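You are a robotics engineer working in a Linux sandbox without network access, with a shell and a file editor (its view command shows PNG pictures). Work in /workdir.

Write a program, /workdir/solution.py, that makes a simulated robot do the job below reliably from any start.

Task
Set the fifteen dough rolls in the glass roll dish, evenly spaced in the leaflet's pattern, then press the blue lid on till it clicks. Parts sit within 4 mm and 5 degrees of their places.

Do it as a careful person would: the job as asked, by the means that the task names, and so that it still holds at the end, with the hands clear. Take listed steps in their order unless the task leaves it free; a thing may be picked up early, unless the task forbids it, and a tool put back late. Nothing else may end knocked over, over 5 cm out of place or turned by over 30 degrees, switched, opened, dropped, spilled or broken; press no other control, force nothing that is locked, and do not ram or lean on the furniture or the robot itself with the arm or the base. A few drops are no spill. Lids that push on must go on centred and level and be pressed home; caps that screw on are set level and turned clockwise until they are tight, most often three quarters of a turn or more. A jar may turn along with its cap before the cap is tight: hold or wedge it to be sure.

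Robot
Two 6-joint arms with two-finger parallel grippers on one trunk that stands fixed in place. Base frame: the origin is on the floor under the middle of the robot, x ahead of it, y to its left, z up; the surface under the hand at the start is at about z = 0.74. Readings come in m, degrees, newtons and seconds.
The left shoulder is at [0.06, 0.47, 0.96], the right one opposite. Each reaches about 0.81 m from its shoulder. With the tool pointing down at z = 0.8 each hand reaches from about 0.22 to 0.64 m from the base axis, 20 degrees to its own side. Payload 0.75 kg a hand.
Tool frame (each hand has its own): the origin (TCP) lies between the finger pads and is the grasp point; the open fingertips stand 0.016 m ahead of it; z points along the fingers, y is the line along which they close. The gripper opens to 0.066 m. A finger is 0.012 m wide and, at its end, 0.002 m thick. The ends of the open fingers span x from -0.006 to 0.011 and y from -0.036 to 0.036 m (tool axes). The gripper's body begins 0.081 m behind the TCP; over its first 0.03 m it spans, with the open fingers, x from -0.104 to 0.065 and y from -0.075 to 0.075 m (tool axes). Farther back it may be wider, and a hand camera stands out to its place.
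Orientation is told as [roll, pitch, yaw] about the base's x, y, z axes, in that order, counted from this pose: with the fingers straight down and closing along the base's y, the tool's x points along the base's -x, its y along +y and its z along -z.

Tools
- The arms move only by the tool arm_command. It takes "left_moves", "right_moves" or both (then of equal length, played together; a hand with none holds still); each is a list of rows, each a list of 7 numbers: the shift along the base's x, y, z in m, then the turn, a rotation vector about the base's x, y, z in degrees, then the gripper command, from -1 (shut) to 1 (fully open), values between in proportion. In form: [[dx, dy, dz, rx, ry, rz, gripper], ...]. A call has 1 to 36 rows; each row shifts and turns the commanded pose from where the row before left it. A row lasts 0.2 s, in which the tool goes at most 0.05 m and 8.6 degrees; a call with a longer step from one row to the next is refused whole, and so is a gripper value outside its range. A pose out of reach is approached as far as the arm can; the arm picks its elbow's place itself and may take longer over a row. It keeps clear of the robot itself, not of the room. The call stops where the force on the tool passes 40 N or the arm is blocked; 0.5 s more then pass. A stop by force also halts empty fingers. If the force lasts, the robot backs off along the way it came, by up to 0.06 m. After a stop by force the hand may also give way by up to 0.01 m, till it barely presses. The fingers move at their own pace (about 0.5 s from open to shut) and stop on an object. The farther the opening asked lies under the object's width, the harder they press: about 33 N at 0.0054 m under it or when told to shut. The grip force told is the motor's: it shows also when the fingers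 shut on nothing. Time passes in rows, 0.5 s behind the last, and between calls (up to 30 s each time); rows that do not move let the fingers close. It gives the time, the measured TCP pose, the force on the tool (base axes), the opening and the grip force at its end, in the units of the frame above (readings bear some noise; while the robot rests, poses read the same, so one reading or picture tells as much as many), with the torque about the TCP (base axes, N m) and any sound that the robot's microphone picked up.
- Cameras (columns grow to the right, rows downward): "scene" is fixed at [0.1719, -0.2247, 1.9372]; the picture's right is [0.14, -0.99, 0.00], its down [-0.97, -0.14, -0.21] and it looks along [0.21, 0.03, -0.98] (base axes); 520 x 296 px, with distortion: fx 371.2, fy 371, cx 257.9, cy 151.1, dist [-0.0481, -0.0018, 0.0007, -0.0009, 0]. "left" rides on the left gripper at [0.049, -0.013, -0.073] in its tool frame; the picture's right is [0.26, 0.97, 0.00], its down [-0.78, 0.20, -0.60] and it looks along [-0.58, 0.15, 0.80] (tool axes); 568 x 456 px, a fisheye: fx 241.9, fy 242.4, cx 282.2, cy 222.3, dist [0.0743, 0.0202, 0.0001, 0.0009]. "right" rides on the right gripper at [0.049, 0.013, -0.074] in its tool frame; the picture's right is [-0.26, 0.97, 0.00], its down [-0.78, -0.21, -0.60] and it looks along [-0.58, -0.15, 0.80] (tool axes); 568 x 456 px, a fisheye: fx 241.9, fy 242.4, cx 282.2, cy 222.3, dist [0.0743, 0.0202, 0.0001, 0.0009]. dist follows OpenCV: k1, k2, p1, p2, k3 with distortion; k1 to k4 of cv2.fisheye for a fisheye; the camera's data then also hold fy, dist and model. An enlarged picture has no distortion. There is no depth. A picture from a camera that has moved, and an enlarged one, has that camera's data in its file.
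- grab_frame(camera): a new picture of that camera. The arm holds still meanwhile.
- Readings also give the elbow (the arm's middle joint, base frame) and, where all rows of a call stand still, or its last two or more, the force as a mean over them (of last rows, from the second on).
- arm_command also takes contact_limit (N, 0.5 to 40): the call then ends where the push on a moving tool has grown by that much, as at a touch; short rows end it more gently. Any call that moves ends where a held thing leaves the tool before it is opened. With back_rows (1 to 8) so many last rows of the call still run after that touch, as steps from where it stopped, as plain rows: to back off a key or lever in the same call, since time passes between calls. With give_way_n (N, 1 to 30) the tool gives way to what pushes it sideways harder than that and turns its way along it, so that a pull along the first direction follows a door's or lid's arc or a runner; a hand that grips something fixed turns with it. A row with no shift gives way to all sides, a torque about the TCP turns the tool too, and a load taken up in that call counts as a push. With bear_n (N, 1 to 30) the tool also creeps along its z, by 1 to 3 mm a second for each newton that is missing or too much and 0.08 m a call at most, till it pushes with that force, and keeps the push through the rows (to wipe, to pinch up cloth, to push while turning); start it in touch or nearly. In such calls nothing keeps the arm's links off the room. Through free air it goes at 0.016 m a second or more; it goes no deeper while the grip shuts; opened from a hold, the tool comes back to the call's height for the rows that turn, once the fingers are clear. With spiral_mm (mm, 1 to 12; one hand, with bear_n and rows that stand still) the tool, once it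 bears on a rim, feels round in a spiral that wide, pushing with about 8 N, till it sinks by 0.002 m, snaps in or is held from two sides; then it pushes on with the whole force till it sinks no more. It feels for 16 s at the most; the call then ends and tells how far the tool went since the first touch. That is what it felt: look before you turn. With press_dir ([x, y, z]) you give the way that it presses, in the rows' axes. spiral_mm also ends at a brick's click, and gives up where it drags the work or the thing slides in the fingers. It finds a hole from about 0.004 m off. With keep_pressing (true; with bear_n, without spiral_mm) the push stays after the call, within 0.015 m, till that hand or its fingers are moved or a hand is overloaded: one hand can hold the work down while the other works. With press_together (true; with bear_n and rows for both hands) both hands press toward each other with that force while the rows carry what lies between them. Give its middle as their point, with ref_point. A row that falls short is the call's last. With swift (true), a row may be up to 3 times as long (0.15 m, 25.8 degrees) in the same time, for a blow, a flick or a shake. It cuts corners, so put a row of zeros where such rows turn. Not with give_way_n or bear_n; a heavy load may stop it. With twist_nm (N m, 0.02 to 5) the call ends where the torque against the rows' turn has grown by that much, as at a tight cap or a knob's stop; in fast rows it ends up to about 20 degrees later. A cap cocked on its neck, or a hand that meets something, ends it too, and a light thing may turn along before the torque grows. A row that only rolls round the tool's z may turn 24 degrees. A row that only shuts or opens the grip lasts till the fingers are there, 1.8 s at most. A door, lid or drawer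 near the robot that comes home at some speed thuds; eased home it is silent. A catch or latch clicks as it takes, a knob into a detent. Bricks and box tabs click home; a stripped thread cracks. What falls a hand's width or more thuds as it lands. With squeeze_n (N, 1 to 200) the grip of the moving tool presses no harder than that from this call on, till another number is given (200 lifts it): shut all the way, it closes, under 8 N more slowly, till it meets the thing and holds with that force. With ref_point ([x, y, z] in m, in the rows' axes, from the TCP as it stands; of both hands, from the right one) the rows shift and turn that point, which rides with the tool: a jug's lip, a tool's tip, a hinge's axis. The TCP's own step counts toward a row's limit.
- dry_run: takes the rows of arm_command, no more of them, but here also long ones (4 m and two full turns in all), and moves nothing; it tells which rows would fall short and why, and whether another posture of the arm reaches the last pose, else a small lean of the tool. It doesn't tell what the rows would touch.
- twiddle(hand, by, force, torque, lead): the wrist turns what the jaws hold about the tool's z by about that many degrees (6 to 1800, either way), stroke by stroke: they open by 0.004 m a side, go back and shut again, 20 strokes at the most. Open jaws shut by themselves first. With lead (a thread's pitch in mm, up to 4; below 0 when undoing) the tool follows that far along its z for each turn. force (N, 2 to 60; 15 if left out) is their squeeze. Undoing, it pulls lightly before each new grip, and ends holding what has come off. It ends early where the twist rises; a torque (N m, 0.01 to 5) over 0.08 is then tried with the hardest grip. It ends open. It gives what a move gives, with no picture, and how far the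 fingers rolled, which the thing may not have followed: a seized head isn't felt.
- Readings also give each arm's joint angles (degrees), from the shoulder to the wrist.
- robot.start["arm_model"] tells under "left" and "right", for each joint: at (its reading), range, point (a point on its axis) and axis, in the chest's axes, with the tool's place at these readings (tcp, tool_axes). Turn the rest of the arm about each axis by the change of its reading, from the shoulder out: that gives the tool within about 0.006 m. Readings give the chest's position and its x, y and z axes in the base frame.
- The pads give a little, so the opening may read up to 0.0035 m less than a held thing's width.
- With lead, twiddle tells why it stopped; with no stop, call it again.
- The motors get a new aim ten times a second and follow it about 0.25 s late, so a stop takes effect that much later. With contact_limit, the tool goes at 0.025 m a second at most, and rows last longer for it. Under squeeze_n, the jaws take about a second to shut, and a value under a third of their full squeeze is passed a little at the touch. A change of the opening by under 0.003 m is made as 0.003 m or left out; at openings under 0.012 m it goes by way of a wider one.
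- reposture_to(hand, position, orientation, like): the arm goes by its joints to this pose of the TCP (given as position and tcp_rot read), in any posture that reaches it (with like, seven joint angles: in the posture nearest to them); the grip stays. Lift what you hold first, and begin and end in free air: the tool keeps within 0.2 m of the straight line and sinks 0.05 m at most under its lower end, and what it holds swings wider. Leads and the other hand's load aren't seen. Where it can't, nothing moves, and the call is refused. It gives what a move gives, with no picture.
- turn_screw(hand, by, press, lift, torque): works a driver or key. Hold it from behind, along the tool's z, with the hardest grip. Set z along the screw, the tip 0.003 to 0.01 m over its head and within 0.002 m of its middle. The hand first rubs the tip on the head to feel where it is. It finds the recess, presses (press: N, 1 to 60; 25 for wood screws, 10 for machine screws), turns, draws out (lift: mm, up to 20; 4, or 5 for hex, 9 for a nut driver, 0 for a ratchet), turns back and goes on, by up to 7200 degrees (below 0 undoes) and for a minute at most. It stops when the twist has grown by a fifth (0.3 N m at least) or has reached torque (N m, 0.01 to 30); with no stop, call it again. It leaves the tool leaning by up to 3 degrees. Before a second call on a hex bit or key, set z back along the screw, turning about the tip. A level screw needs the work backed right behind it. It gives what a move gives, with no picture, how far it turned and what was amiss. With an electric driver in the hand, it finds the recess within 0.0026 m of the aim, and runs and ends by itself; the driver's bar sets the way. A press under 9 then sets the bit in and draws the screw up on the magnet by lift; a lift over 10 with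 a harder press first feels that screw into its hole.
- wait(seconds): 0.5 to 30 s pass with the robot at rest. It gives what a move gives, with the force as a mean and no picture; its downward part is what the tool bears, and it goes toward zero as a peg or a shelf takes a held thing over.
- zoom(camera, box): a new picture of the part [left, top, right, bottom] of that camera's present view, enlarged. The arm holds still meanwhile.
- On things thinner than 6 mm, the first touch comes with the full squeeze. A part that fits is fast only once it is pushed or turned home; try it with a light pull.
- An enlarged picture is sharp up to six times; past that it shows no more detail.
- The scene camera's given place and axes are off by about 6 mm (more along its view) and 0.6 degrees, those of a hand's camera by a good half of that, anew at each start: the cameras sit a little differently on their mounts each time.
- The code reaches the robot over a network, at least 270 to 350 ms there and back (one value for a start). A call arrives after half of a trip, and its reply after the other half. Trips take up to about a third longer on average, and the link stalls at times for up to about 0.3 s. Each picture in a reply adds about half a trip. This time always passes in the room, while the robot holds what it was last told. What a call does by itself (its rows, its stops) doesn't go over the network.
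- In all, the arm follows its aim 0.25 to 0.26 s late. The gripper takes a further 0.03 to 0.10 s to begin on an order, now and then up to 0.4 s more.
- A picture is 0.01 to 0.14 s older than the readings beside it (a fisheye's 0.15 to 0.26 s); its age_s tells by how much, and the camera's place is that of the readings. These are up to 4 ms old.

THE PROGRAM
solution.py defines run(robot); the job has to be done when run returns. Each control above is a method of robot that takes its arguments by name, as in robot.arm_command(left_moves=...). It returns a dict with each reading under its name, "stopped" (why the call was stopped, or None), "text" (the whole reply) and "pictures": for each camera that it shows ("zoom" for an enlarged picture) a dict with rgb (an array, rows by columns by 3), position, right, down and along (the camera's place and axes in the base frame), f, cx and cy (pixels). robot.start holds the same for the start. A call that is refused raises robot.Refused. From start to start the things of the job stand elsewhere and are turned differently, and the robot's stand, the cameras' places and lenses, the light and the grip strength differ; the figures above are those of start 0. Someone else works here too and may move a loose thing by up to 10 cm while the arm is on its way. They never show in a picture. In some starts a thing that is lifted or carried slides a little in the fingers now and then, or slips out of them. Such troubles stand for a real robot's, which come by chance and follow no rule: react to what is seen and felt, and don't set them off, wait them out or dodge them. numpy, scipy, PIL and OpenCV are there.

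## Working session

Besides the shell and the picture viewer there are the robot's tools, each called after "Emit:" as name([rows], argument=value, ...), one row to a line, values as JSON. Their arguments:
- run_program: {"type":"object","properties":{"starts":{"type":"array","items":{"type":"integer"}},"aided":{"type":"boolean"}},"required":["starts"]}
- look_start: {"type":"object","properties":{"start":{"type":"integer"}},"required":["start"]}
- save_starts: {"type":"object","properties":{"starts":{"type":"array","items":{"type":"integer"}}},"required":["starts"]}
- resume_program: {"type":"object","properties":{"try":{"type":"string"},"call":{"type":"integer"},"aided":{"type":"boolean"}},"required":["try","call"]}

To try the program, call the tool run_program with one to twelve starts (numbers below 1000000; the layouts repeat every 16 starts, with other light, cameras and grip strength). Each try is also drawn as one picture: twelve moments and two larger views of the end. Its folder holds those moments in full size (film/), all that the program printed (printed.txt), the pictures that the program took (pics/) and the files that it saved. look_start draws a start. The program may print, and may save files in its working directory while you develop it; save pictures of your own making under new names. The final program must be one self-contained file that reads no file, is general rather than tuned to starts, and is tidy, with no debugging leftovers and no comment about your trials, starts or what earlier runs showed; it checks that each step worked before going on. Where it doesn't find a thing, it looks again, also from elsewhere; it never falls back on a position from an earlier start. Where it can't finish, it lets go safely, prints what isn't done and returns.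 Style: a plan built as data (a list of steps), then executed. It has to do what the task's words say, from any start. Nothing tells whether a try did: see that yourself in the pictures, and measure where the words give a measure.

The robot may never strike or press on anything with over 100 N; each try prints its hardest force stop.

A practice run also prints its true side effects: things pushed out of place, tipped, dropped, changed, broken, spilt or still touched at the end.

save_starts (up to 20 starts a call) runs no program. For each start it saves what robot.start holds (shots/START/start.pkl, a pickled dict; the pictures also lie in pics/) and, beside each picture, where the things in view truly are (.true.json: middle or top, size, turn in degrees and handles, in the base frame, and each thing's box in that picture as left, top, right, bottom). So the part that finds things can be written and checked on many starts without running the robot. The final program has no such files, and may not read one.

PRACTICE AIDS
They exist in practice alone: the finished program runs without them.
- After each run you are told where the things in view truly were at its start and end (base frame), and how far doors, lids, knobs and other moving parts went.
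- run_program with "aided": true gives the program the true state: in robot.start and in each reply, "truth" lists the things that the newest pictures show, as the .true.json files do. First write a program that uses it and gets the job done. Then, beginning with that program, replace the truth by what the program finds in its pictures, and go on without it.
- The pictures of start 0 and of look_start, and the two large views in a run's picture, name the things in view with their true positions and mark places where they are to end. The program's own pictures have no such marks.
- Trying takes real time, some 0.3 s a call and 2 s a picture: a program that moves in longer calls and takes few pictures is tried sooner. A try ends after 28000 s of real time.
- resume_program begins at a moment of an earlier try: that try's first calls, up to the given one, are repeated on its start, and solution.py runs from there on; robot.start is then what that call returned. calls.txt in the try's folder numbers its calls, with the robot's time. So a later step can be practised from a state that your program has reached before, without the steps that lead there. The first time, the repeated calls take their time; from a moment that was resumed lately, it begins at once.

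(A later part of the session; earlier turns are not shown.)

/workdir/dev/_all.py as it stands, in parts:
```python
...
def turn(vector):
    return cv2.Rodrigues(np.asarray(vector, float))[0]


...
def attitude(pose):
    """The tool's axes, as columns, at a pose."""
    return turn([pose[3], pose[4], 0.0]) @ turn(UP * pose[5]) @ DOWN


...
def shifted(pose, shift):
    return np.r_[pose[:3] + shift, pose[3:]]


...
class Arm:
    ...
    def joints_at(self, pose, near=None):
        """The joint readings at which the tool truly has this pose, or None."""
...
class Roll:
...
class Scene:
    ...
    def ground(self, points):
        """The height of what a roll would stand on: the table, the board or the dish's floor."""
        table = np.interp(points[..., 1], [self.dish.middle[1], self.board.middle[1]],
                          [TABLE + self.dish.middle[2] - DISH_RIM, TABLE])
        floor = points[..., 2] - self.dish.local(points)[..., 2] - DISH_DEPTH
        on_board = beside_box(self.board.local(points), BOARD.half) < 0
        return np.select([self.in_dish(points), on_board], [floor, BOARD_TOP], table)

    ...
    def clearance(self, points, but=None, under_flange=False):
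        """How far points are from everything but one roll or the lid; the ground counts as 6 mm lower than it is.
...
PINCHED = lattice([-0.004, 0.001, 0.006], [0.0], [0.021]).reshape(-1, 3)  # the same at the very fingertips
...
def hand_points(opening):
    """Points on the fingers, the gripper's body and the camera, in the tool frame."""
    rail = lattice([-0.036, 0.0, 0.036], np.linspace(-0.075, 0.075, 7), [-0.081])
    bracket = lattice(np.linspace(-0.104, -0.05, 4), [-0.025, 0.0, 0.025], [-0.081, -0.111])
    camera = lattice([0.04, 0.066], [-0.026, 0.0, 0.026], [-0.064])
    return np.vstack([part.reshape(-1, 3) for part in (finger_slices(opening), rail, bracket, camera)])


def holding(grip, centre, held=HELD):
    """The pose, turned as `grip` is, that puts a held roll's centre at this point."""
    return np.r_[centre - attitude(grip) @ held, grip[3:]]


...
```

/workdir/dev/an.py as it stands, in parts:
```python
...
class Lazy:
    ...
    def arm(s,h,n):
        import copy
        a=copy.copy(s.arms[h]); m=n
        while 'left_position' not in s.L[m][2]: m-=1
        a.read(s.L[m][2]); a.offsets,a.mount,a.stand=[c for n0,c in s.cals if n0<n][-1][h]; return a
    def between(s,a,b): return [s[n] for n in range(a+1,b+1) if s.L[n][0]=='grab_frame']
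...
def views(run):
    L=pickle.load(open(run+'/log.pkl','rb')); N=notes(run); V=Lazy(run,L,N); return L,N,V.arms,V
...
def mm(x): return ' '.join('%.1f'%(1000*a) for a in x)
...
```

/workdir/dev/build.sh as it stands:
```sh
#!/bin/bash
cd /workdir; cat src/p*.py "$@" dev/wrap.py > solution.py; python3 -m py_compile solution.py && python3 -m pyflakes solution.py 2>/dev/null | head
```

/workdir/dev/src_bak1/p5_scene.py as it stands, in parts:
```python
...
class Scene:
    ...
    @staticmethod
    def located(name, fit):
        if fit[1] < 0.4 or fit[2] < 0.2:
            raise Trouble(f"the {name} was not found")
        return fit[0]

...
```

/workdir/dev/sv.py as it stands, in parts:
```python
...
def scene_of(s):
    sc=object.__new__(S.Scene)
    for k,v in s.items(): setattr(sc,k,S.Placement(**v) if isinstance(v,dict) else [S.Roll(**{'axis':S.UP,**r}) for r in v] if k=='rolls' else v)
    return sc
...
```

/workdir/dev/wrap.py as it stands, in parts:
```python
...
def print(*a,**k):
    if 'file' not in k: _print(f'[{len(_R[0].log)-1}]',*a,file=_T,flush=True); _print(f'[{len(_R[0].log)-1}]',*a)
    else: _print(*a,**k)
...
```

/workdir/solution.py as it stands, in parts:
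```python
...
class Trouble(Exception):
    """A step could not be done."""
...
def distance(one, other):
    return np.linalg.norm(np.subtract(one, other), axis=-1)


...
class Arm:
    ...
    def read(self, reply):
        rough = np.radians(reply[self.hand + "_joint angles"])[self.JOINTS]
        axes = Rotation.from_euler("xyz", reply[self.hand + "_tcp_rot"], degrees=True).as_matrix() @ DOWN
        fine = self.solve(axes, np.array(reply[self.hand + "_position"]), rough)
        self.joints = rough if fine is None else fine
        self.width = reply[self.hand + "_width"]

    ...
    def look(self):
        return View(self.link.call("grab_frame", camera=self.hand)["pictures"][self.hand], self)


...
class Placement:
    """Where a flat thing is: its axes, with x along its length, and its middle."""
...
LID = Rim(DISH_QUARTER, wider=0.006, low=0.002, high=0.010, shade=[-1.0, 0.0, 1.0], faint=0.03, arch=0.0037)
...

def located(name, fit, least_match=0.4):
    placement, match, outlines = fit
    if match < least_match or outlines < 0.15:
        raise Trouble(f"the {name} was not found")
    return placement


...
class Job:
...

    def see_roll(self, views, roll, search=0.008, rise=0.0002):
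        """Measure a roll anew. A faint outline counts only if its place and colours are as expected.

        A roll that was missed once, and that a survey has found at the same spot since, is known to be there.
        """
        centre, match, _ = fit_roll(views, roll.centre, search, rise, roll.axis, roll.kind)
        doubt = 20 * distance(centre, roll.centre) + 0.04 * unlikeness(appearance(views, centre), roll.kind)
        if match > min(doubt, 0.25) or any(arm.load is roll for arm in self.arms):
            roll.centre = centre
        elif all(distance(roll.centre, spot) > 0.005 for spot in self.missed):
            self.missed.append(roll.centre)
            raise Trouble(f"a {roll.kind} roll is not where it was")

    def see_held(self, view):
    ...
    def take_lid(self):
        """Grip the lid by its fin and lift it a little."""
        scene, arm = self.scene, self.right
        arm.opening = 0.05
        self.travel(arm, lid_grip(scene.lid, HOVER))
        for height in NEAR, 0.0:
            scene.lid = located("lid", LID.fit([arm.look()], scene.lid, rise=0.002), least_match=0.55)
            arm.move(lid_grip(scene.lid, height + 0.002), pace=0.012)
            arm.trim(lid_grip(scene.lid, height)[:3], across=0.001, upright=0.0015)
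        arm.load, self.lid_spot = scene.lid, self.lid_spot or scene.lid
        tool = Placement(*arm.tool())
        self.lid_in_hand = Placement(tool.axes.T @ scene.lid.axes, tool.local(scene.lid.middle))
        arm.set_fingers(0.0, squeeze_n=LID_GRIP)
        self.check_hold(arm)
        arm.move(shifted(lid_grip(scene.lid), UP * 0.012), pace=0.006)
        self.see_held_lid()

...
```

View /workdir/view/a.png

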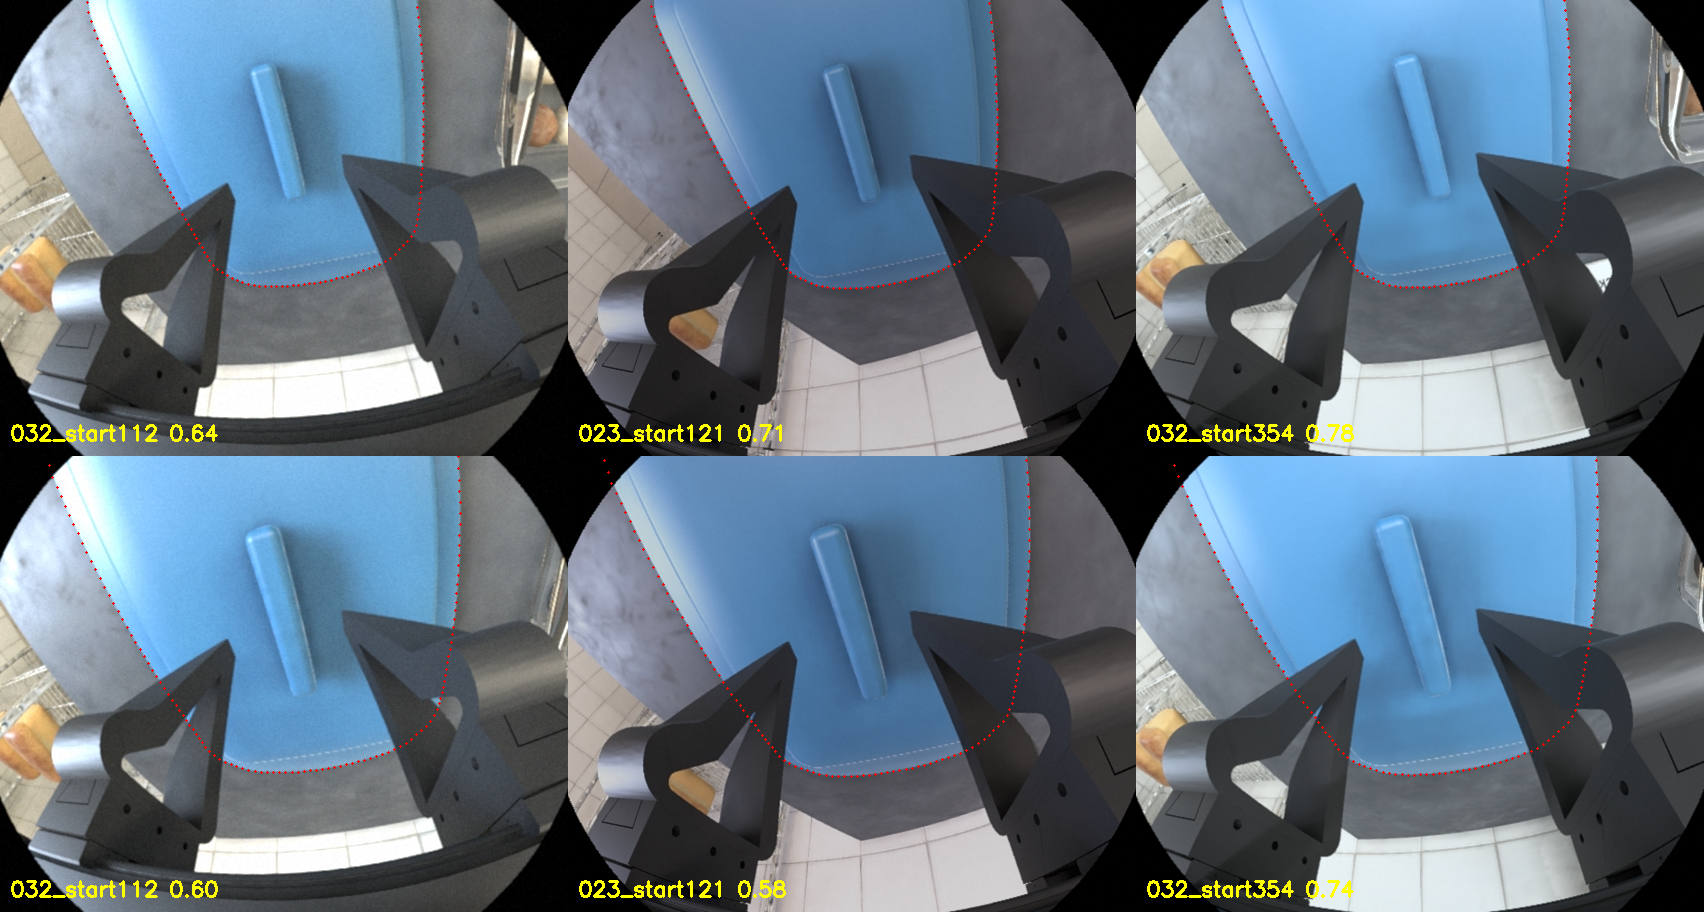

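```bash
cd /workdir && python3 - <<'EOF'
import glob
def sub(old,new):
    hits=[f for f in glob.glob('src/p*.py') if old in open(f).read()]; assert len(hits)==1,(old,hits)
    s=open(hits[0]).read(); assert s.count(old)==1; open(hits[0],'w').write(s.replace(old,new))
sub('''def located(name, fit, least_match=0.4):
    placement, match, outlines = fit
    if match < least_match or outlines < 0.15:''','''def located(name, fit):
    placement, match, outlines = fit
    if match < 0.4 or outlines < 0.15:''')
sub('''    def see_roll(self, views, roll, search=0.008, rise=0.0002):
        """Measure a roll anew. A faint outline counts only if its place and colours are as expected.

        A roll that was missed once, and that a survey has found at the same spot since, is known to be there.
        """
''','''    def miss(self, name, point):
        """Give a thing up as moved, unless it was missed here before and a survey has found it here again."""
        if all(distance(point, spot) > 0.005 for spot in self.missed):
            self.missed.append(point)
            raise Trouble(f"{name} is not where it was")

    def see_roll(self, views, roll, search=0.008, rise=0.0002):
        """Measure a roll anew. A faint outline counts only if its place and colours are as expected."""
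''')
sub('''        elif all(distance(roll.centre, spot) > 0.005 for spot in self.missed):
            self.missed.append(roll.centre)
            raise Trouble(f"a {roll.kind} roll is not where it was")
''','''        else:
            self.miss(f"a {roll.kind} roll", roll.centre)

    def see_lid(self, view):
        """Measure the lying lid anew; a faint outline may be glare, or a lid that has been moved."""
        fit = LID.fit([view], self.scene.lid, rise=0.002)
        if fit[1] < 0.55:
            self.miss("the lid", self.scene.lid.middle)
        self.scene.lid = located("lid", fit)
''')
sub('''            scene.lid = located("lid", LID.fit([arm.look()], scene.lid, rise=0.002), least_match=0.55)
''','''            self.see_lid(arm.look())
''')
EOF
cat src/p*.py > solution.py && python3 -m py_compile solution.py && awk 'length>120' solution.py | wc -l && grep -n least_match solution.py; diff dev/final_022.py solution.py
python3 - <<'EOF'
# offline check of the new branch on a logged glare view, with the outline made fainter
import sys; sys.path.insert(0,'/workdir/dev')
from lf import *
run='/workdir/runs/023_start121'; L,N,arms,W=views(run); x=[y for y in N if y['name']=='take_lid'][0]
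lid=S.Placement(**[y for y in N if 'scene' in y and y['n1']<=x['n0']][-1]['scene']['lid']); v=W.between(x['n0'],x['n1'])[1]
j=object.__new__(S.Job); j.missed=[]; j.scene=types.SimpleNamespace(lid=lid); S.LID.faint=0.05
print('match',round(S.LID.fit([v],lid,rise=.002)[1],2))
for k in range(2):
    try: j.see_lid(v); print('accepted, shift',mm(j.scene.lid.middle-lid.middle))
    except S.Trouble as t: print('trouble:',t)
EOF
cp solution.py dev/final_033.py
```

```text
0
654c654
< def located(name, fit, least_match=0.4):
---
> def located(name, fit):
656c656
<     if match < least_match or outlines < 0.15:
---
>     if match < 0.4 or outlines < 0.15:
701,703d700
<     def from_discs(spots):
<         return distance(spots[..., None, :], GRID * PITCH_ON_LEAFLET)
< 
705,708c702,706
<     lines = np.minimum(np.abs(beside_box(spots, [0.145, 0.099], 0.03)), np.abs(from_discs(spots).min(-1) - 0.02))
<     ink = np.tanh((cv2.GaussianBlur(picture[..., 2], (0, 0), 3) - picture[..., 2]) / 0.05)
<     match = cv2.matchTemplate(ink, np.float32(np.exp(-(lines / 0.002) ** 2)), cv2.TM_CCOEFF_NORMED)
<     if match.max() < 0.3:
---
>     from_discs = distance(spots, (GRID * PITCH_ON_LEAFLET)[:, None, None])
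>     frame = np.exp(-(beside_box(spots, [0.145, 0.099], 0.03) / 0.0025) ** 2)
>     ink = np.tanh((cv2.GaussianBlur(picture[..., 2], (0, 0), 6) - picture[..., 2]) / 0.05)
>     match = cv2.matchTemplate(ink, np.float32(np.maximum(frame, from_discs.min(0) < 0.021)), cv2.TM_CCOEFF_NORMED)
>     if match.max() < 0.5:
711,714c709,714
<     drawing, kinds = picture[row:row + spots.shape[0], column:column + spots.shape[1]], []
<     for gaps in np.moveaxis(from_discs(spots), -1, 0):
<         red, green, _ = np.median(drawing[gaps < 0.012], 0) - np.median(drawing[np.abs(gaps - 0.028) < 0.003], 0)
<         kinds.append("white" if green > -0.3 else "rye" if red - green > 0.2 else "poppy")
---
>     drawing = picture[row:row + spots.shape[0], column:column + spots.shape[1]]
>     red, green, _ = np.transpose([np.median(drawing[gaps < 0.012], 0)
>                                   - np.median(drawing[np.abs(gaps - 0.028) < 0.003], 0) for gaps in from_discs])
>     dark, redness = green < 0.3 * green.min(), red - green
>     brown = redness > (redness[dark].min() + redness[dark].max()) / 2
>     kinds = np.select([~dark, brown], ["white", "rye"], "poppy").tolist()
1095,1096c1095,1099
<     def see_roll(self, views, roll, search=0.008, rise=0.0002):
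<         """Measure a roll anew. A faint outline counts only if its place and colours are as expected.
---
>     def miss(self, name, point):
>         """Give a thing up as moved, unless it was missed here before and a survey has found it here again."""
>         if all(distance(point, spot) > 0.005 for spot in self.missed):
>             self.missed.append(point)
>             raise Trouble(f"{name} is not where it was")
1098,1099c1101,1102
<         A roll that was missed once, and that a survey has found at the same spot since, is known to be there.
<         """
---
>     def see_roll(self, views, roll, search=0.008, rise=0.0002):
>         """Measure a roll anew. A faint outline counts only if its place and colours are as expected."""
1104,1106c1107,1115
<         elif all(distance(roll.centre, spot) > 0.005 for spot in self.missed):
<             self.missed.append(roll.centre)
<             raise Trouble(f"a {roll.kind} roll is not where it was")
---
>         else:
>             self.miss(f"a {roll.kind} roll", roll.centre)
> 
>     def see_lid(self, view):
>         """Measure the lying lid anew; a faint outline may be glare, or a lid that has been moved."""
>         fit = LID.fit([view], self.scene.lid, rise=0.002)
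>         if fit[1] < 0.55:
>             self.miss("the lid", self.scene.lid.middle)
>         self.scene.lid = located("lid", fit)
1315c1324
<             scene.lid = located("lid", LID.fit([arm.look()], scene.lid, rise=0.002), least_match=0.55)
---
>             self.see_lid(arm.look())
match 0.44
trouble: the lid is not where it was
accepted, shift 0.2 0.2 0.7
```

Emit:
run_program(starts=[516,517,518,519,520,521,522,523,524,525,526,527], aided=false)

```text
start 516: the program ran to its end; ended at 3231 s after 1305 calls; force stops 0; side effects: none; picture: runs/033_start516/film.png
truly, at the start (base frame, m): glass roll dish middle [0.375, -0.35, 0.767], turned -90.0 degrees; rye dough roll middle [0.47, 0.143, 0.758], turned 126.0 degrees; white dough roll middle [0.245, -0.082, 0.77], turned -40.0 degrees; poppy seed dough roll middle [0.619, -0.072, 0.758], turned 17.0 degrees; white dough roll middle [0.43, 0.038, 0.77], turned 19.0 degrees; rye dough roll middle [0.301, 0.068, 0.77], turned -25.0 degrees; white dough roll middle [0.521, -0.111, 0.77], turned 106.0 degrees; poppy seed dough roll middle [0.542, 0.056, 0.77], turned -16.0 degrees; rye dough roll middle [0.43, -0.111, 0.77], turned -171.0 degrees; poppy seed dough roll middle [0.549, 0.162, 0.758], turned -140.0 degrees; white dough roll middle [0.241, -0.007, 0.77], turned 0.0 degrees; rye dough roll middle [0.386, -0.039, 0.77], turned -155.0 degrees; white dough roll middle [0.368, 0.141, 0.758], turned -158.0 degrees; poppy seed dough roll middle [0.253, 0.145, 0.758], turned -76.0 degrees; white dough roll middle [0.538, -0.225, 0.758], turned -140.0 degrees; rye dough roll middle [0.457, -0.042, 0.77], turned -87.0 degrees
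truly, at the end (base frame, m): glass roll dish middle [0.375, -0.35, 0.767], turned -90.0 degrees; rye dough roll middle [0.375, -0.35, 0.763], turned 6.0 degrees; white dough roll middle [0.375, -0.233, 0.763], turned -128.0 degrees; poppy seed dough roll middle [0.667, 0.015, 0.758], turned -10.0 degrees; white dough roll middle [0.439, -0.408, 0.763], turned -74.0 degrees; rye dough roll middle [0.439, -0.467, 0.763], turned -139.0 degrees; white dough roll middle [0.311, -0.408, 0.763], turned -135.0 degrees; poppy seed dough roll middle [0.311, -0.349, 0.763], turned -109.0 degrees; rye dough roll middle [0.311, -0.235, 0.763], turned -125.0 degrees; poppy seed dough roll middle [0.44, -0.35, 0.763], turned 134.0 degrees; white dough roll middle [0.311, -0.291, 0.763], turned -165.0 degrees; rye dough roll middle [0.44, -0.233, 0.763], turned -158.0 degrees; white dough roll middle [0.374, -0.467, 0.763], turned 49.0 degrees; poppy seed dough roll middle [0.374, -0.292, 0.763], turned -96.0 degrees; white dough roll middle [0.439, -0.291, 0.763], turned -147.0 degrees; rye dough roll middle [0.31, -0.465, 0.763], turned 149.0 degrees
Trouble in step 'set roll 11': a poppy roll is not where it was.
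Trouble in step 'set roll 15': neither hand gets at the rolls that are left.
Trouble in step 'set roll 15': neither hand gets at the rolls that are left.
Trouble in step 'set roll 15': neither hand gets at the rolls that are left.
Trouble in step 'set roll 15': neither hand gets at the rolls that are left.
Trouble in step 'set roll 15': neither hand gets at the rolls that are left.
Trouble in step 'set roll 15': neither hand gets at the rolls that are left.
Trouble in step 'set roll 15': neither hand gets at the rolls that are left.
Trouble in step 'set roll 15': neither hand gets at the rolls that are left.
Trouble in step 'set roll 15': neither hand gets at the rolls that are left.
Trouble in step 'set roll 15': neither hand gets at the rolls that are left.
Trouble in step 'set roll 15': neither hand gets at the rolls that are left.
Trouble in step 'set roll 15': neither hand gets at the rolls that are left.
Trouble in step 'set roll 15': neither hand gets at the rolls that are left.
Trouble in step 'set roll 15': neither hand gets at the rolls that are left.
Trouble in step 'set roll 15': neither hand gets at the rolls that are left.
Trouble in step 'set roll 15': neither hand gets at the rolls that are left.
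Trouble in step 'set roll 15': neither hand gets at the rolls that are left.
Not done: set roll 15, check the pattern, take the lid, lay the lid on the dish, press the lid home, check the lid, clear the hands

start 517: the program ran to its end; ended at 2350 s after 1019 calls; force stops 0; side effects: none; picture: runs/033_start517/film.png
truly, at the start (base frame, m): glass roll dish middle [0.408, -0.213, 0.767], turned -89.0 degrees; rye dough roll middle [0.386, 0.31, 0.758], turned 16.0 degrees; white dough roll middle [0.284, 0.066, 0.77], turned -41.0 degrees; poppy seed dough roll middle [0.602, -0.097, 0.758], turned -142.0 degrees; white dough roll middle [0.427, 0.214, 0.77], turned 59.0 degrees; rye dough roll middle [0.286, 0.213, 0.77], turned 109.0 degrees; white dough roll middle [0.621, -0.201, 0.758], turned 32.0 degrees; poppy seed dough roll middle [0.355, 0.135, 0.77], turned -151.0 degrees; rye dough roll middle [0.424, 0.138, 0.77], turned -101.0 degrees; poppy seed dough roll middle [0.625, 0.129, 0.763], turned -119.0 degrees; white dough roll middle [0.379, 0.06, 0.77], turned 78.0 degrees; rye dough roll middle [0.453, 0.285, 0.758], turned -3.0 degrees; white dough roll middle [0.644, 0.208, 0.758], turned 5.0 degrees; poppy seed dough roll middle [0.319, 0.283, 0.758], turned -83.0 degrees; white dough roll middle [0.486, 0.036, 0.77], turned -109.0 degrees; rye dough roll middle [0.574, 0.322, 0.758], turned 5.0 degrees
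truly, at the end (base frame, m): roll dish lid middle [0.408, -0.214, 0.811], turned 91.0 degrees
Done: the fifteen rolls are in the pattern and the lid has clicked.

start 518: the program ran to its end; ended at 1423 s after 617 calls; force stops 0; side effects: none; picture: runs/033_start518/film.png
truly, at the start (base frame, m): glass roll dish middle [0.333, -0.3, 0.767], turned -86.0 degrees; rye dough roll middle [0.428, 0.14, 0.77], turned 76.0 degrees; white dough roll middle [0.245, -0.032, 0.77], turned -40.0 degrees; poppy seed dough roll middle [0.528, 0.037, 0.77], turned 10.0 degrees; white dough roll middle [0.385, 0.214, 0.758], turned 177.0 degrees; rye dough roll middle [0.252, 0.183, 0.758], turned -71.0 degrees; white dough roll middle [0.598, 0.077, 0.758], turned 147.0 degrees; poppy seed dough roll middle [0.482, 0.216, 0.758], turned 159.0 degrees; rye dough roll middle [0.61, 0.167, 0.758], turned 152.0 degrees; poppy seed dough roll middle [0.367, 0.037, 0.77], turned -55.0 degrees; white dough roll middle [0.292, 0.082, 0.77], turned -95.0 degrees; rye dough roll middle [0.559, -0.109, 0.758], turned 168.0 degrees; white dough roll middle [0.527, 0.115, 0.77], turned 100.0 degrees; poppy seed dough roll middle [0.358, 0.11, 0.77], turned 102.0 degrees; white dough roll middle [0.315, -0.033, 0.77], turned 14.0 degrees; rye dough roll middle [0.454, -0.033, 0.77], turned -96.0 degrees
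truly, at the end (base frame, m): roll dish lid middle [0.333, -0.301, 0.811], turned -85.0 degrees
Trouble in step 'set roll 3': a rye roll is not where it was.
Done: the fifteen rolls are in the pattern and the lid has clicked.

start 519: the program ran to its end; ended at 1450 s after 632 calls; force stops 0; side effects: none; picture: runs/033_start519/film.png
truly, at the start (base frame, m): glass roll dish middle [0.365, -0.247, 0.767], turned -90.0 degrees; rye dough roll middle [0.502, 0.177, 0.77], turned 75.0 degrees; white dough roll middle [0.431, 0.006, 0.77], turned 162.0 degrees; poppy seed dough roll middle [0.511, 0.101, 0.77], turned 91.0 degrees; white dough roll middle [0.386, 0.167, 0.77], turned 60.0 degrees; rye dough roll middle [0.245, 0.164, 0.77], turned 110.0 degrees; white dough roll middle [0.608, 0.125, 0.758], turned -78.0 degrees; poppy seed dough roll middle [0.297, 0.239, 0.758], turned -120.0 degrees; rye dough roll middle [0.416, 0.091, 0.77], turned -130.0 degrees; poppy seed dough roll middle [0.565, -0.151, 0.758], turned -90.0 degrees; white dough roll middle [0.241, 0.093, 0.77], turned 0.0 degrees; rye dough roll middle [0.312, 0.016, 0.77], turned 50.0 degrees; white dough roll middle [0.517, 0.267, 0.758], turned 153.0 degrees; poppy seed dough roll middle [0.312, 0.162, 0.77], turned 150.0 degrees; white dough roll middle [0.588, 0.217, 0.758], turned 97.0 degrees; rye dough roll middle [0.416, 0.237, 0.758], turned 168.0 degrees
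truly, at the end (base frame, m): roll dish lid middle [0.365, -0.247, 0.811], turned 91.0 degrees
Trouble in step 'set roll 2': a white roll is not where it was.
Done: the fifteen rolls are in the pattern and the lid has clicked.

start 520: the program ran to its end; ended at 1225 s after 546 calls; force stops 0; side effects: none; picture: runs/033_start520/film.png
truly, at the start (base frame, m): glass roll dish middle [0.357, -0.36, 0.767], turned -92.0 degrees; rye dough roll middle [0.454, -0.01, 0.77], turned 91.0 degrees; white dough roll middle [0.304, -0.089, 0.77], turned 112.0 degrees; poppy seed dough roll middle [0.614, -0.056, 0.758], turned -99.0 degrees; white dough roll middle [0.356, 0.148, 0.758], turned 78.0 degrees; rye dough roll middle [0.268, 0.145, 0.758], turned 80.0 degrees; white dough roll middle [0.385, -0.096, 0.77], turned 0.0 degrees; poppy seed dough roll middle [0.379, -0.027, 0.77], turned 139.0 degrees; rye dough roll middle [0.46, 0.052, 0.77], turned 13.0 degrees; poppy seed dough roll middle [0.456, -0.097, 0.77], turned -30.0 degrees; white dough roll middle [0.241, -0.007, 0.77], turned 0.0 degrees; rye dough roll middle [0.553, -0.197, 0.758], turned 42.0 degrees; white dough roll middle [0.527, 0.146, 0.758], turned -108.0 degrees; poppy seed dough roll middle [0.343, 0.073, 0.77], turned -151.0 degrees; white dough roll middle [0.445, 0.157, 0.758], turned -146.0 degrees; rye dough roll middle [0.603, 0.057, 0.758], turned 79.0 degrees
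truly, at the end (base frame, m): roll dish lid middle [0.358, -0.359, 0.811], turned 88.0 degrees
Trouble in step 'set roll 1': a white roll is not where it was.
Done: the fifteen rolls are in the pattern and the lid has clicked.

start 521: the program ran to its end; ended at 2113 s after 921 calls; force stops 0; side effects: none; picture: runs/033_start521/film.png
truly, at the start (base frame, m): glass roll dish middle [0.375, -0.15, 0.767], turned -90.0 degrees; rye dough roll middle [0.455, 0.261, 0.77], turned -90.0 degrees; white dough roll middle [0.298, 0.351, 0.758], turned -96.0 degrees; poppy seed dough roll middle [0.468, 0.333, 0.758], turned -180.0 degrees; white dough roll middle [0.582, 0.224, 0.764], turned -99.0 degrees; rye dough roll middle [0.245, 0.264, 0.77], turned 110.0 degrees; white dough roll middle [0.534, -0.001, 0.758], turned -176.0 degrees; poppy seed dough roll middle [0.49, 0.164, 0.77], turned 176.0 degrees; rye dough roll middle [0.37, 0.36, 0.758], turned -8.0 degrees; poppy seed dough roll middle [0.588, 0.329, 0.758], turned -99.0 degrees; white dough roll middle [0.241, 0.193, 0.77], turned 0.0 degrees; rye dough roll middle [0.607, 0.083, 0.76], turned 95.0 degrees; white dough roll middle [0.387, 0.147, 0.77], turned 109.0 degrees; poppy seed dough roll middle [0.312, 0.262, 0.77], turned 150.0 degrees; white dough roll middle [0.284, 0.092, 0.77], turned 137.0 degrees; rye dough roll middle [0.55, -0.099, 0.758], turned -51.0 degrees
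truly, at the end (base frame, m): roll dish lid middle [0.375, -0.15, 0.811], turned 90.0 degrees; floured roll board middle [0.385, 0.19, 0.746], turned -90.0 degrees
Done: the fifteen rolls are in the pattern and the lid has clicked.

start 522: the program ran to its end; ended at 1494 s after 660 calls; force stops 0; side effects: none; picture: runs/033_start522/film.png
truly, at the start (base frame, m): glass roll dish middle [0.37, -0.199, 0.767], turned -92.0 degrees; rye dough roll middle [0.435, 0.211, 0.77], turned 99.0 degrees; white dough roll middle [0.245, 0.068, 0.77], turned -40.0 degrees; poppy seed dough roll middle [0.605, 0.151, 0.758], turned 5.0 degrees; white dough roll middle [0.409, 0.283, 0.758], turned 164.0 degrees; rye dough roll middle [0.327, 0.222, 0.77], turned 4.0 degrees; white dough roll middle [0.481, 0.285, 0.758], turned 142.0 degrees; poppy seed dough roll middle [0.319, 0.051, 0.77], turned 168.0 degrees; rye dough roll middle [0.412, 0.145, 0.77], turned -8.0 degrees; poppy seed dough roll middle [0.513, 0.045, 0.77], turned -93.0 degrees; white dough roll middle [0.241, 0.143, 0.77], turned 0.0 degrees; rye dough roll middle [0.62, 0.08, 0.758], turned 99.0 degrees; white dough roll middle [0.511, 0.156, 0.77], turned -128.0 degrees; poppy seed dough roll middle [0.311, 0.297, 0.758], turned 11.0 degrees; white dough roll middle [0.435, 0.042, 0.77], turned -4.0 degrees; rye dough roll middle [0.601, 0.224, 0.758], turned 49.0 degrees
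truly, at the end (base frame, m): roll dish lid middle [0.37, -0.199, 0.811], turned 88.0 degrees; floured roll board middle [0.385, 0.14, 0.746], turned -90.0 degrees
Trouble in step 'set roll 8': a white roll is not where it was.
Done: the fifteen rolls are in the pattern and the lid has clicked.

start 523: the program ran to its end; ended at 1482 s after 657 calls; force stops 0; side effects: none; picture: runs/033_start523/film.png
truly, at the start (base frame, m): glass roll dish middle [0.339, -0.246, 0.767], turned -95.0 degrees; rye dough roll middle [0.461, 0.11, 0.77], turned -4.0 degrees; white dough roll middle [0.359, 0.239, 0.758], turned 97.0 degrees; poppy seed dough roll middle [0.599, 0.146, 0.758], turned -95.0 degrees; white dough roll middle [0.568, 0.245, 0.758], turned 94.0 degrees; rye dough roll middle [0.245, 0.164, 0.77], turned 110.0 degrees; white dough roll middle [0.42, 0.021, 0.77], turned 93.0 degrees; poppy seed dough roll middle [0.316, 0.087, 0.77], turned -150.0 degrees; rye dough roll middle [0.427, 0.232, 0.758], turned -177.0 degrees; poppy seed dough roll middle [0.545, -0.052, 0.758], turned 50.0 degrees; white dough roll middle [0.241, 0.093, 0.77], turned 0.0 degrees; rye dough roll middle [0.312, 0.016, 0.77], turned 50.0 degrees; white dough roll middle [0.539, 0.04, 0.77], turned 138.0 degrees; poppy seed dough roll middle [0.256, 0.233, 0.758], turned 6.0 degrees; white dough roll middle [0.531, -0.139, 0.758], turned -2.0 degrees; rye dough roll middle [0.379, 0.166, 0.77], turned -29.0 degrees
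truly, at the end (base frame, m): roll dish lid middle [0.339, -0.246, 0.811], turned -95.0 degrees
Trouble in step 'set roll 5': a poppy roll is not where it was.
Done: the fifteen rolls are in the pattern and the lid has clicked.

start 524: the program ran to its end; ended at 1565 s after 707 calls; force stops 0; side effects: none; picture: runs/033_start524/film.png
truly, at the start (base frame, m): glass roll dish middle [0.326, -0.152, 0.767], turned -92.0 degrees; rye dough roll middle [0.419, 0.27, 0.77], turned -162.0 degrees; white dough roll middle [0.287, 0.154, 0.77], turned 11.0 degrees; poppy seed dough roll middle [0.535, -0.128, 0.758], turned 26.0 degrees; white dough roll middle [0.497, 0.349, 0.758], turned 99.0 degrees; rye dough roll middle [0.289, 0.093, 0.77], turned 1.0 degrees; white dough roll middle [0.602, 0.225, 0.758], turned -90.0 degrees; poppy seed dough roll middle [0.302, 0.351, 0.758], turned -63.0 degrees; rye dough roll middle [0.561, 0.319, 0.758], turned -88.0 degrees; poppy seed dough roll middle [0.551, -0.049, 0.758], turned 80.0 degrees; white dough roll middle [0.222, 0.192, 0.77], turned 0.0 degrees; rye dough roll middle [0.509, 0.218, 0.77], turned 53.0 degrees; white dough roll middle [0.598, 0.146, 0.758], turned -104.0 degrees; poppy seed dough roll middle [0.429, 0.351, 0.758], turned 98.0 degrees; white dough roll middle [0.425, 0.1, 0.77], turned -138.0 degrees; rye dough roll middle [0.332, 0.247, 0.77], turned 51.0 degrees
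truly, at the end (base frame, m): glass roll dish middle [0.325, -0.154, 0.767], turned -92.0 degrees; roll dish lid middle [0.325, -0.154, 0.811], turned 88.0 degrees; floured roll board middle [0.366, 0.191, 0.746], turned -90.0 degrees
Done: the fifteen rolls are in the pattern and the lid has clicked.

start 525: the program ran to its end; ended at 1532 s after 706 calls; force stops 0; side effects: none; picture: runs/033_start525/film.png
truly, at the start (base frame, m): glass roll dish middle [0.325, -0.2, 0.767], turned -90.0 degrees; rye dough roll middle [0.563, 0.263, 0.758], turned 173.0 degrees; white dough roll middle [0.366, 0.284, 0.758], turned -97.0 degrees; poppy seed dough roll middle [0.465, 0.135, 0.77], turned 10.0 degrees; white dough roll middle [0.446, 0.07, 0.77], turned 4.0 degrees; rye dough roll middle [0.217, 0.115, 0.77], turned 12.0 degrees; white dough roll middle [0.469, 0.232, 0.77], turned 74.0 degrees; poppy seed dough roll middle [0.566, 0.05, 0.758], turned 85.0 degrees; rye dough roll middle [0.235, 0.044, 0.77], turned -104.0 degrees; poppy seed dough roll middle [0.535, -0.103, 0.758], turned 5.0 degrees; white dough roll middle [0.22, 0.286, 0.758], turned 0.0 degrees; rye dough roll middle [0.491, -0.022, 0.758], turned 76.0 degrees; white dough roll middle [0.562, 0.117, 0.758], turned 121.0 degrees; poppy seed dough roll middle [0.576, 0.198, 0.758], turned 79.0 degrees; white dough roll middle [0.379, 0.07, 0.77], turned -147.0 degrees; rye dough roll middle [0.296, 0.296, 0.758], turned 156.0 degrees
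truly, at the end (base frame, m): roll dish lid middle [0.326, -0.2, 0.811], turned -90.0 degrees; floured roll board middle [0.322, 0.138, 0.746], turned -90.0 degrees
Trouble in step 'set roll 4': a rye roll is not where it was.
Done: the fifteen rolls are in the pattern and the lid has clicked.

start 526: the program ran to its end; ended at 1889 s after 828 calls; force stops 0; side effects: none; picture: runs/033_start526/film.png
truly, at the start (base frame, m): glass roll dish middle [0.361, -0.153, 0.767], turned -86.0 degrees; rye dough roll middle [0.294, 0.204, 0.77], turned 155.0 degrees; white dough roll middle [0.245, 0.118, 0.77], turned -40.0 degrees; poppy seed dough roll middle [0.536, 0.041, 0.758], turned 102.0 degrees; white dough roll middle [0.612, 0.299, 0.758], turned 31.0 degrees; rye dough roll middle [0.287, 0.347, 0.758], turned 55.0 degrees; white dough roll middle [0.456, 0.119, 0.77], turned 160.0 degrees; poppy seed dough roll middle [0.339, 0.108, 0.77], turned -70.0 degrees; rye dough roll middle [0.51, 0.364, 0.758], turned -169.0 degrees; poppy seed dough roll middle [0.631, 0.182, 0.758], turned 143.0 degrees; white dough roll middle [0.373, 0.27, 0.77], turned 169.0 degrees; rye dough roll middle [0.255, 0.277, 0.77], turned -75.0 degrees; white dough roll middle [0.523, 0.294, 0.77], turned -123.0 degrees; poppy seed dough roll middle [0.361, 0.342, 0.758], turned 116.0 degrees; white dough roll middle [0.623, 0.115, 0.758], turned -112.0 degrees; rye dough roll middle [0.407, 0.195, 0.77], turned 53.0 degrees
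truly, at the end (base frame, m): roll dish lid middle [0.361, -0.153, 0.811], turned 94.0 degrees; floured roll board middle [0.385, 0.19, 0.746], turned -90.0 degrees
Done: the fifteen rolls are in the pattern and the lid has clicked.

start 527: the program ran to its end; ended at 1660 s after 765 calls; force stops 0; side effects: none; picture: runs/033_start527/film.png
truly, at the start (base frame, m): glass roll dish middle [0.373, -0.203, 0.767], turned -92.0 degrees; rye dough roll middle [0.415, 0.3, 0.758], turned -121.0 degrees; white dough roll middle [0.245, 0.068, 0.77], turned -40.0 degrees; poppy seed dough roll middle [0.558, -0.146, 0.758], turned -106.0 degrees; white dough roll middle [0.386, 0.217, 0.77], turned 60.0 degrees; rye dough roll middle [0.245, 0.214, 0.77], turned 110.0 degrees; white dough roll middle [0.608, 0.093, 0.758], turned 139.0 degrees; poppy seed dough roll middle [0.316, 0.137, 0.77], turned -150.0 degrees; rye dough roll middle [0.561, 0.161, 0.77], turned 95.0 degrees; poppy seed dough roll middle [0.585, -0.036, 0.758], turned -89.0 degrees; white dough roll middle [0.283, 0.297, 0.758], turned -50.0 degrees; rye dough roll middle [0.312, 0.066, 0.77], turned 50.0 degrees; white dough roll middle [0.587, 0.264, 0.758], turned 38.0 degrees; poppy seed dough roll middle [0.312, 0.212, 0.77], turned 150.0 degrees; white dough roll middle [0.49, 0.159, 0.77], turned -67.0 degrees; rye dough roll middle [0.475, 0.086, 0.77], turned -171.0 degrees
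truly, at the end (base frame, m): roll dish lid middle [0.373, -0.203, 0.811], turned 89.0 degrees; floured roll board middle [0.385, 0.14, 0.746], turned -90.0 degrees
Trouble in step 'set roll 1': a white roll is not where it was.
Done: the fifteen rolls are in the pattern and the lid has clicked.
```

```bash
cd /workdir && cmp solution.py dev/final_033.py && timeout 570 python3 dev/verify.py $(ls -d runs/033_* | grep -v 516)
```

```text
033_start517  max off 2.0 mm, mean 1.1, highest 2.2 pattern ok match 0.21 rim 0.61 
033_start518  max off 1.9 mm, mean 0.9, highest 2.7 pattern ok match 0.25 rim 0.75 
033_start519  max off 2.4 mm, mean 1.1, highest 2.1 pattern ok match 0.28 rim 0.76 
033_start520  max off 2.0 mm, mean 1.2, highest 2.4 pattern ok match 0.27 rim 0.70 
033_start521  max off 1.9 mm, mean 0.8, highest 1.7 pattern ok match 0.27 rim 0.74 
033_start522  max off 2.4 mm, mean 1.0, highest 3.1 pattern ok match 0.28 rim 0.75 
033_start523  max off 1.9 mm, mean 1.0, highest 1.3 pattern ok match 0.25 rim 0.76 
033_start524  max off 2.3 mm, mean 1.0, highest 2.1 pattern ok match 0.26 rim 0.68 
033_start525  max off 2.3 mm, mean 0.9, highest 1.4 pattern ok match 0.25 rim 0.74 
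033_start526  max off 2.0 mm, mean 1.3, highest 1.2 pattern ok match 0.24 rim 0.68 
033_start527  max off 2.3 mm, mean 1.3, highest 1.3 pattern ok match 0.21 rim 0.77 
```

View /workdir/runs/033_start516/film.png

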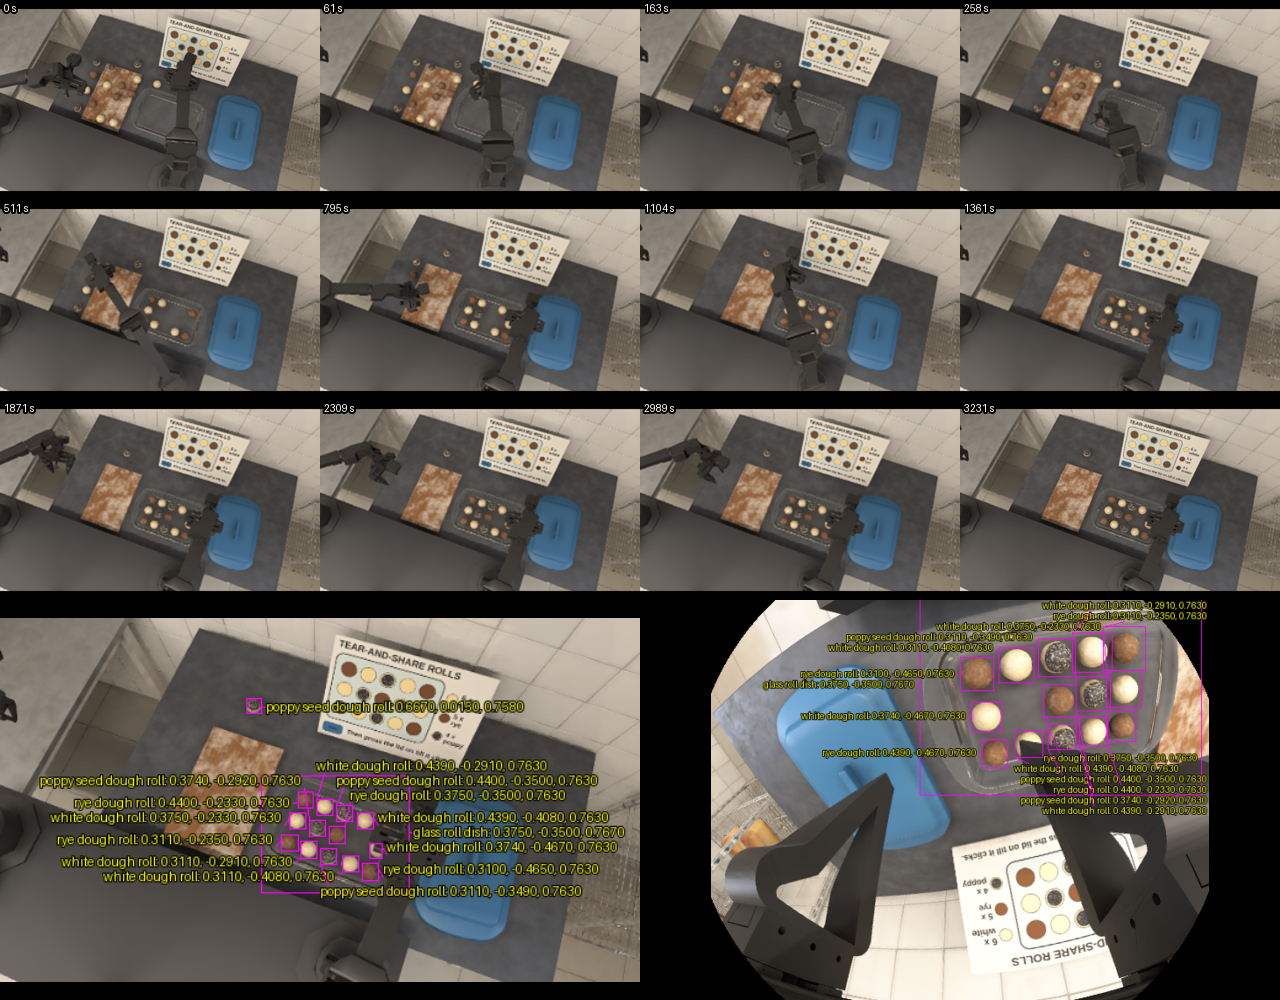

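```bash
cd /workdir && cat dev/far.py; echo -----; cat dev/far2.py
```

```text
import sys; sys.path.insert(0,'dev')
from sv import *
run=sys.argv[1]; L,N,arms,V=views(run); n=[n for n in N if n['name']=='survey' and 'trouble' not in n][0]; sc=scene_of(n['scene'])
A=[V.arm(h,n['n1']) for h in('left','right')]; print('leaflet',sc.leaflet.middle,'limits',np.degrees(A[0].limits).round().tolist())
print('     '+' '.join('%5.2f'%y for y in np.arange(-.3,.31,.06)))
for x in np.arange(.6,.77,.03):
    row=[]
    for y in np.arange(-.3,.31,.06):
        c=np.array([x,y,0.]); c[2]=sc.ground(c)+S.FOOT; r=S.Roll('white',c,S.UP); sc.rolls=[r]
        if sc.clearance(c+S.UP*.01,but=r)<0.02: row.append('  ###'); continue
        g=min(S.righting_grip(sc,a,r,np.eye(3)).cost for a in A)
        row.append('%5.0f'%g if np.isfinite(g) else '    p' if any(np.isfinite(S.pinch(sc,a,r).cost) for a in A) else '    -')
    print('%.2f '%x+' '.join(row),flush=True)
-----
import sys; sys.path.insert(0,'dev')
from sv import *
run=sys.argv[1]; L,N,arms,V=views(run); n=[n for n in N if n['name']=='survey' and 'trouble' not in n][0]; sc=scene_of(n['scene'])
a=V.arm('left',n['n1']); print(a.shoulder,np.degrees(a.offsets))
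for xy in (.676,.134),(.70,.15),(.718,.157),(.72,.14),(.72,.12):
    c=np.r_[xy,0.]; c[2]=sc.ground(c)+S.FOOT; r=S.Roll('white',c,S.UP); sc.rolls=[r]
    g=S.pinch(sc,a,r); print(xy,S.distance(c[:2],a.shoulder[:2]).round(3),S.righting_grip(sc,a,r,np.eye(3)).cost,g.cost,None if g.pose is None else (np.degrees(S.distance(g.pose[3:5],0)).round(),np.degrees(a.joints_at(g.pose)).round()))
    way=c-a.shoulder; spin=np.arctan2(way[1],way[0])
    for lean in -42,-49,-53:
        p=S.holding(np.r_[c,S.turn(S.UP*spin)[:2,:2]@[0,np.radians(lean)],spin],c,S.PINCHED[1]); j=a.joints_at(p); j2=a.joints_at(S.shifted(p,S.UP*.085))
        print('    ',lean,S.distance(p[:3]-.2*S.attitude(p)[:,2],a.shoulder).round(3),None if j is None else np.degrees(j).round(),None if j2 is None else np.degrees(j2).round(),sc.clearance(p[:3]+S.hand_points(.049)@S.attitude(p).T,but=r).min().round(3))
```

```bash
cd /workdir && cat > dev/far3.py <<'EOF'
import sys; sys.path.insert(0,'dev')
from sv import *
run='runs/032_start324'; L,N,arms,V=views(run); n=[n for n in N if n['name']=='survey' and 'trouble' not in n][0]; sc=scene_of(n['scene'])
a=V.arm('left',n['n1']); print(a.shoulder,np.degrees(a.offsets),'\nlimits',np.degrees(a.limits).round().tolist(),'\nlinks',S.distance(a.origins[1:],a.origins[:-1]),S.distance(a.home_point,a.origins[4]))
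for xy in (.667,.015),(.68,0.0),(.70,0.0),(.72,.1):
    c=np.r_[xy,0.]; c[2]=sc.ground(c)+S.FOOT; r=S.Roll('white',c,S.UP); sc.rolls=[r]; print(xy,S.distance(c[:2],a.shoulder[:2]).round(3))
    way=c-a.shoulder; spin=np.arctan2(way[1],way[0])
    for lean in -42,-46,-49,-53,-56,-60:
        p=S.holding(np.r_[c,S.turn(S.UP*spin)[:2,:2]@[0,np.radians(lean)],spin],c,S.PINCHED[1]); j=a.joints_at(p); j2=a.joints_at(S.shifted(p,S.UP*.085)); j3=a.joints_at(S.shifted(p,-S.attitude(p)[:,2]*.085))
        f=lambda j:None if j is None else np.degrees(j).round().astype(int).tolist()
        print('    ',lean,S.distance(p[:3]-.2*S.attitude(p)[:,2],a.shoulder).round(3),f(j),'up',f(j2),'back',f(j3),'room',sc.clearance(p[:3]+S.hand_points(.049)@S.attitude(p).T,but=r).min().round(3))
EOF
timeout 300 python3 dev/far3.py; grep -n "" runs/033_start516/calls.txt | awk '{print $2}' | sed -n '440,640p' | tr '\n' ' ' | cut -c1-400
```

```text
[0.0601 0.47   0.9599] [ 0.3078  0.3318 -0.0003 -0.8668  1.3543  2.2168] 
limits [[-175.0, 175.0], [-104.0, 70.0], [2.0, 178.0], [-175.0, 175.0], [-105.0, 126.0], [-175.0, 175.0]] 
links [0.048  0.3058 0.2    0.0999 0.1048] 0.19972423488497154
(0.667, 0.015) 0.759
     -42 0.613 None up None back [36, 53, 58, 2, 25, -3] room 0.019
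     -46 0.602 [36, 79, 22, 1, 32, -3] up [36, 69, 25, 1, 39, -2] back [36, 51, 65, 2, 16, -3] room 0.019
     -49 0.595 [36, 75, 32, 1, 23, -3] up [36, 65, 35, 1, 30, -3] back [36, 50, 70, 2, 9, -4] room 0.016
     -53 0.587 [36, 72, 39, 2, 14, -3] up [36, 62, 43, 2, 21, -3] back [36, 50, 74, 7, 1, -9] room 0.01
     -56 0.582 [36, 71, 43, 2, 8, -3] up [36, 61, 47, 2, 15, -3] back [36, 50, 77, -3, -5, 2] room 0.008
     -60 0.575 [36, 71, 47, 6, 1, -7] up [36, 60, 52, 3, 7, -4] back [36, 51, 81, 0, -13, -1] room 0.006
(0.68, 0.0) 0.778
     -42 0.632 None up None back [37, 58, 48, 1, 30, -3] room 0.019
     -46 0.622 None up None back [37, 56, 57, 2, 20, -3] room 0.019
     -49 0.615 None up None back [37, 54, 62, 2, 13, -3] room 0.018
     -53 0.606 None up [37, 72, 23, 1, 31, -3] back [37, 53, 67, 3, 5, -5] room 0.018
     -56 0.601 [37, 80, 24, 2, 18, -3] up [37, 68, 32, 2, 22, -3] back [37, 53, 70, 72, -1, -73] room 0.014
     -60 0.595 [37, 78, 32, 2, 9, -3] up [37, 66, 39, 2, 13, -3] back [37, 54, 74, -1, -9, 0] room 0.006
(0.7, 0.0) 0.794
     -42 0.648 None up None back [36, 64, 37, 1, 36, -3] room 0.019
     -46 0.638 None up None back [36, 60, 48, 2, 25, -3] room 0.019
     -49 0.631 None up None back [36, 58, 54, 2, 17, -3] room 0.018
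     -53 0.622 None up None back [36, 57, 60, 2, 8, -4] room 0.018
     -56 0.617 None up None back [36, 56, 64, 5, 2, -6] room 0.014
     -60 0.61 None up [36, 75, 21, 1, 23, -3] back [36, 56, 68, -2, -6, 1] room 0.006
(0.72, 0.1) 0.757
     -42 0.611 None up None back [29, 53, 59, 2, 24, -3] room 0.019
     -46 0.6 [29, 77, 25, 1, 30, -3] up [29, 68, 28, 1, 37, -2] back [29, 51, 66, 2, 15, -3] room 0.019
     -49 0.593 [29, 74, 33, 1, 22, -3] up [29, 64, 36, 1, 29, -3] back [29, 50, 70, 2, 9, -4] room 0.018
     -53 0.585 [29, 71, 40, 2, 14, -3] up [29, 61, 44, 2, 20, -3] back [29, 50, 75, 8, 1, -9] room 0.018
     -56 0.58 [29, 71, 44, 2, 8, -3] up [29, 60, 48, 2, 14, -3] back [29, 50, 78, -3, -5, 2] room 0.014
     -60 0.574 [29, 70, 48, 8, 0, -9] up [29, 59, 53, 3, 6, -4] back [29, 50, 81, 0, -13, -1] room 0.006
973.6 973.9 976.3 978.4 979.8 981.3 983.3 985.6 991.4 997.1 997.4 999.4 999.8 1002.0 1003.4 1004.8 1006.3 1009.1 1011.5 1016.2 1016.5 1018.9 1021.0 1022.5 1023.9 1024.2 1025.9 1027.3 1028.8 1030.2 1032.2 1034.5 1034.9 1045.4 1049.0 1049.3 1052.7 1053.2 1056.0 1056.4 1060.4 1060.7 1063.5 1064.1 1068.1 1068.5 1074.9 1075.2 1079.0 1079.4 1085.6 1085.9 1089.1 1092.8 1093.1 1096.5 1096.8 1099.7 1100.0 
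```

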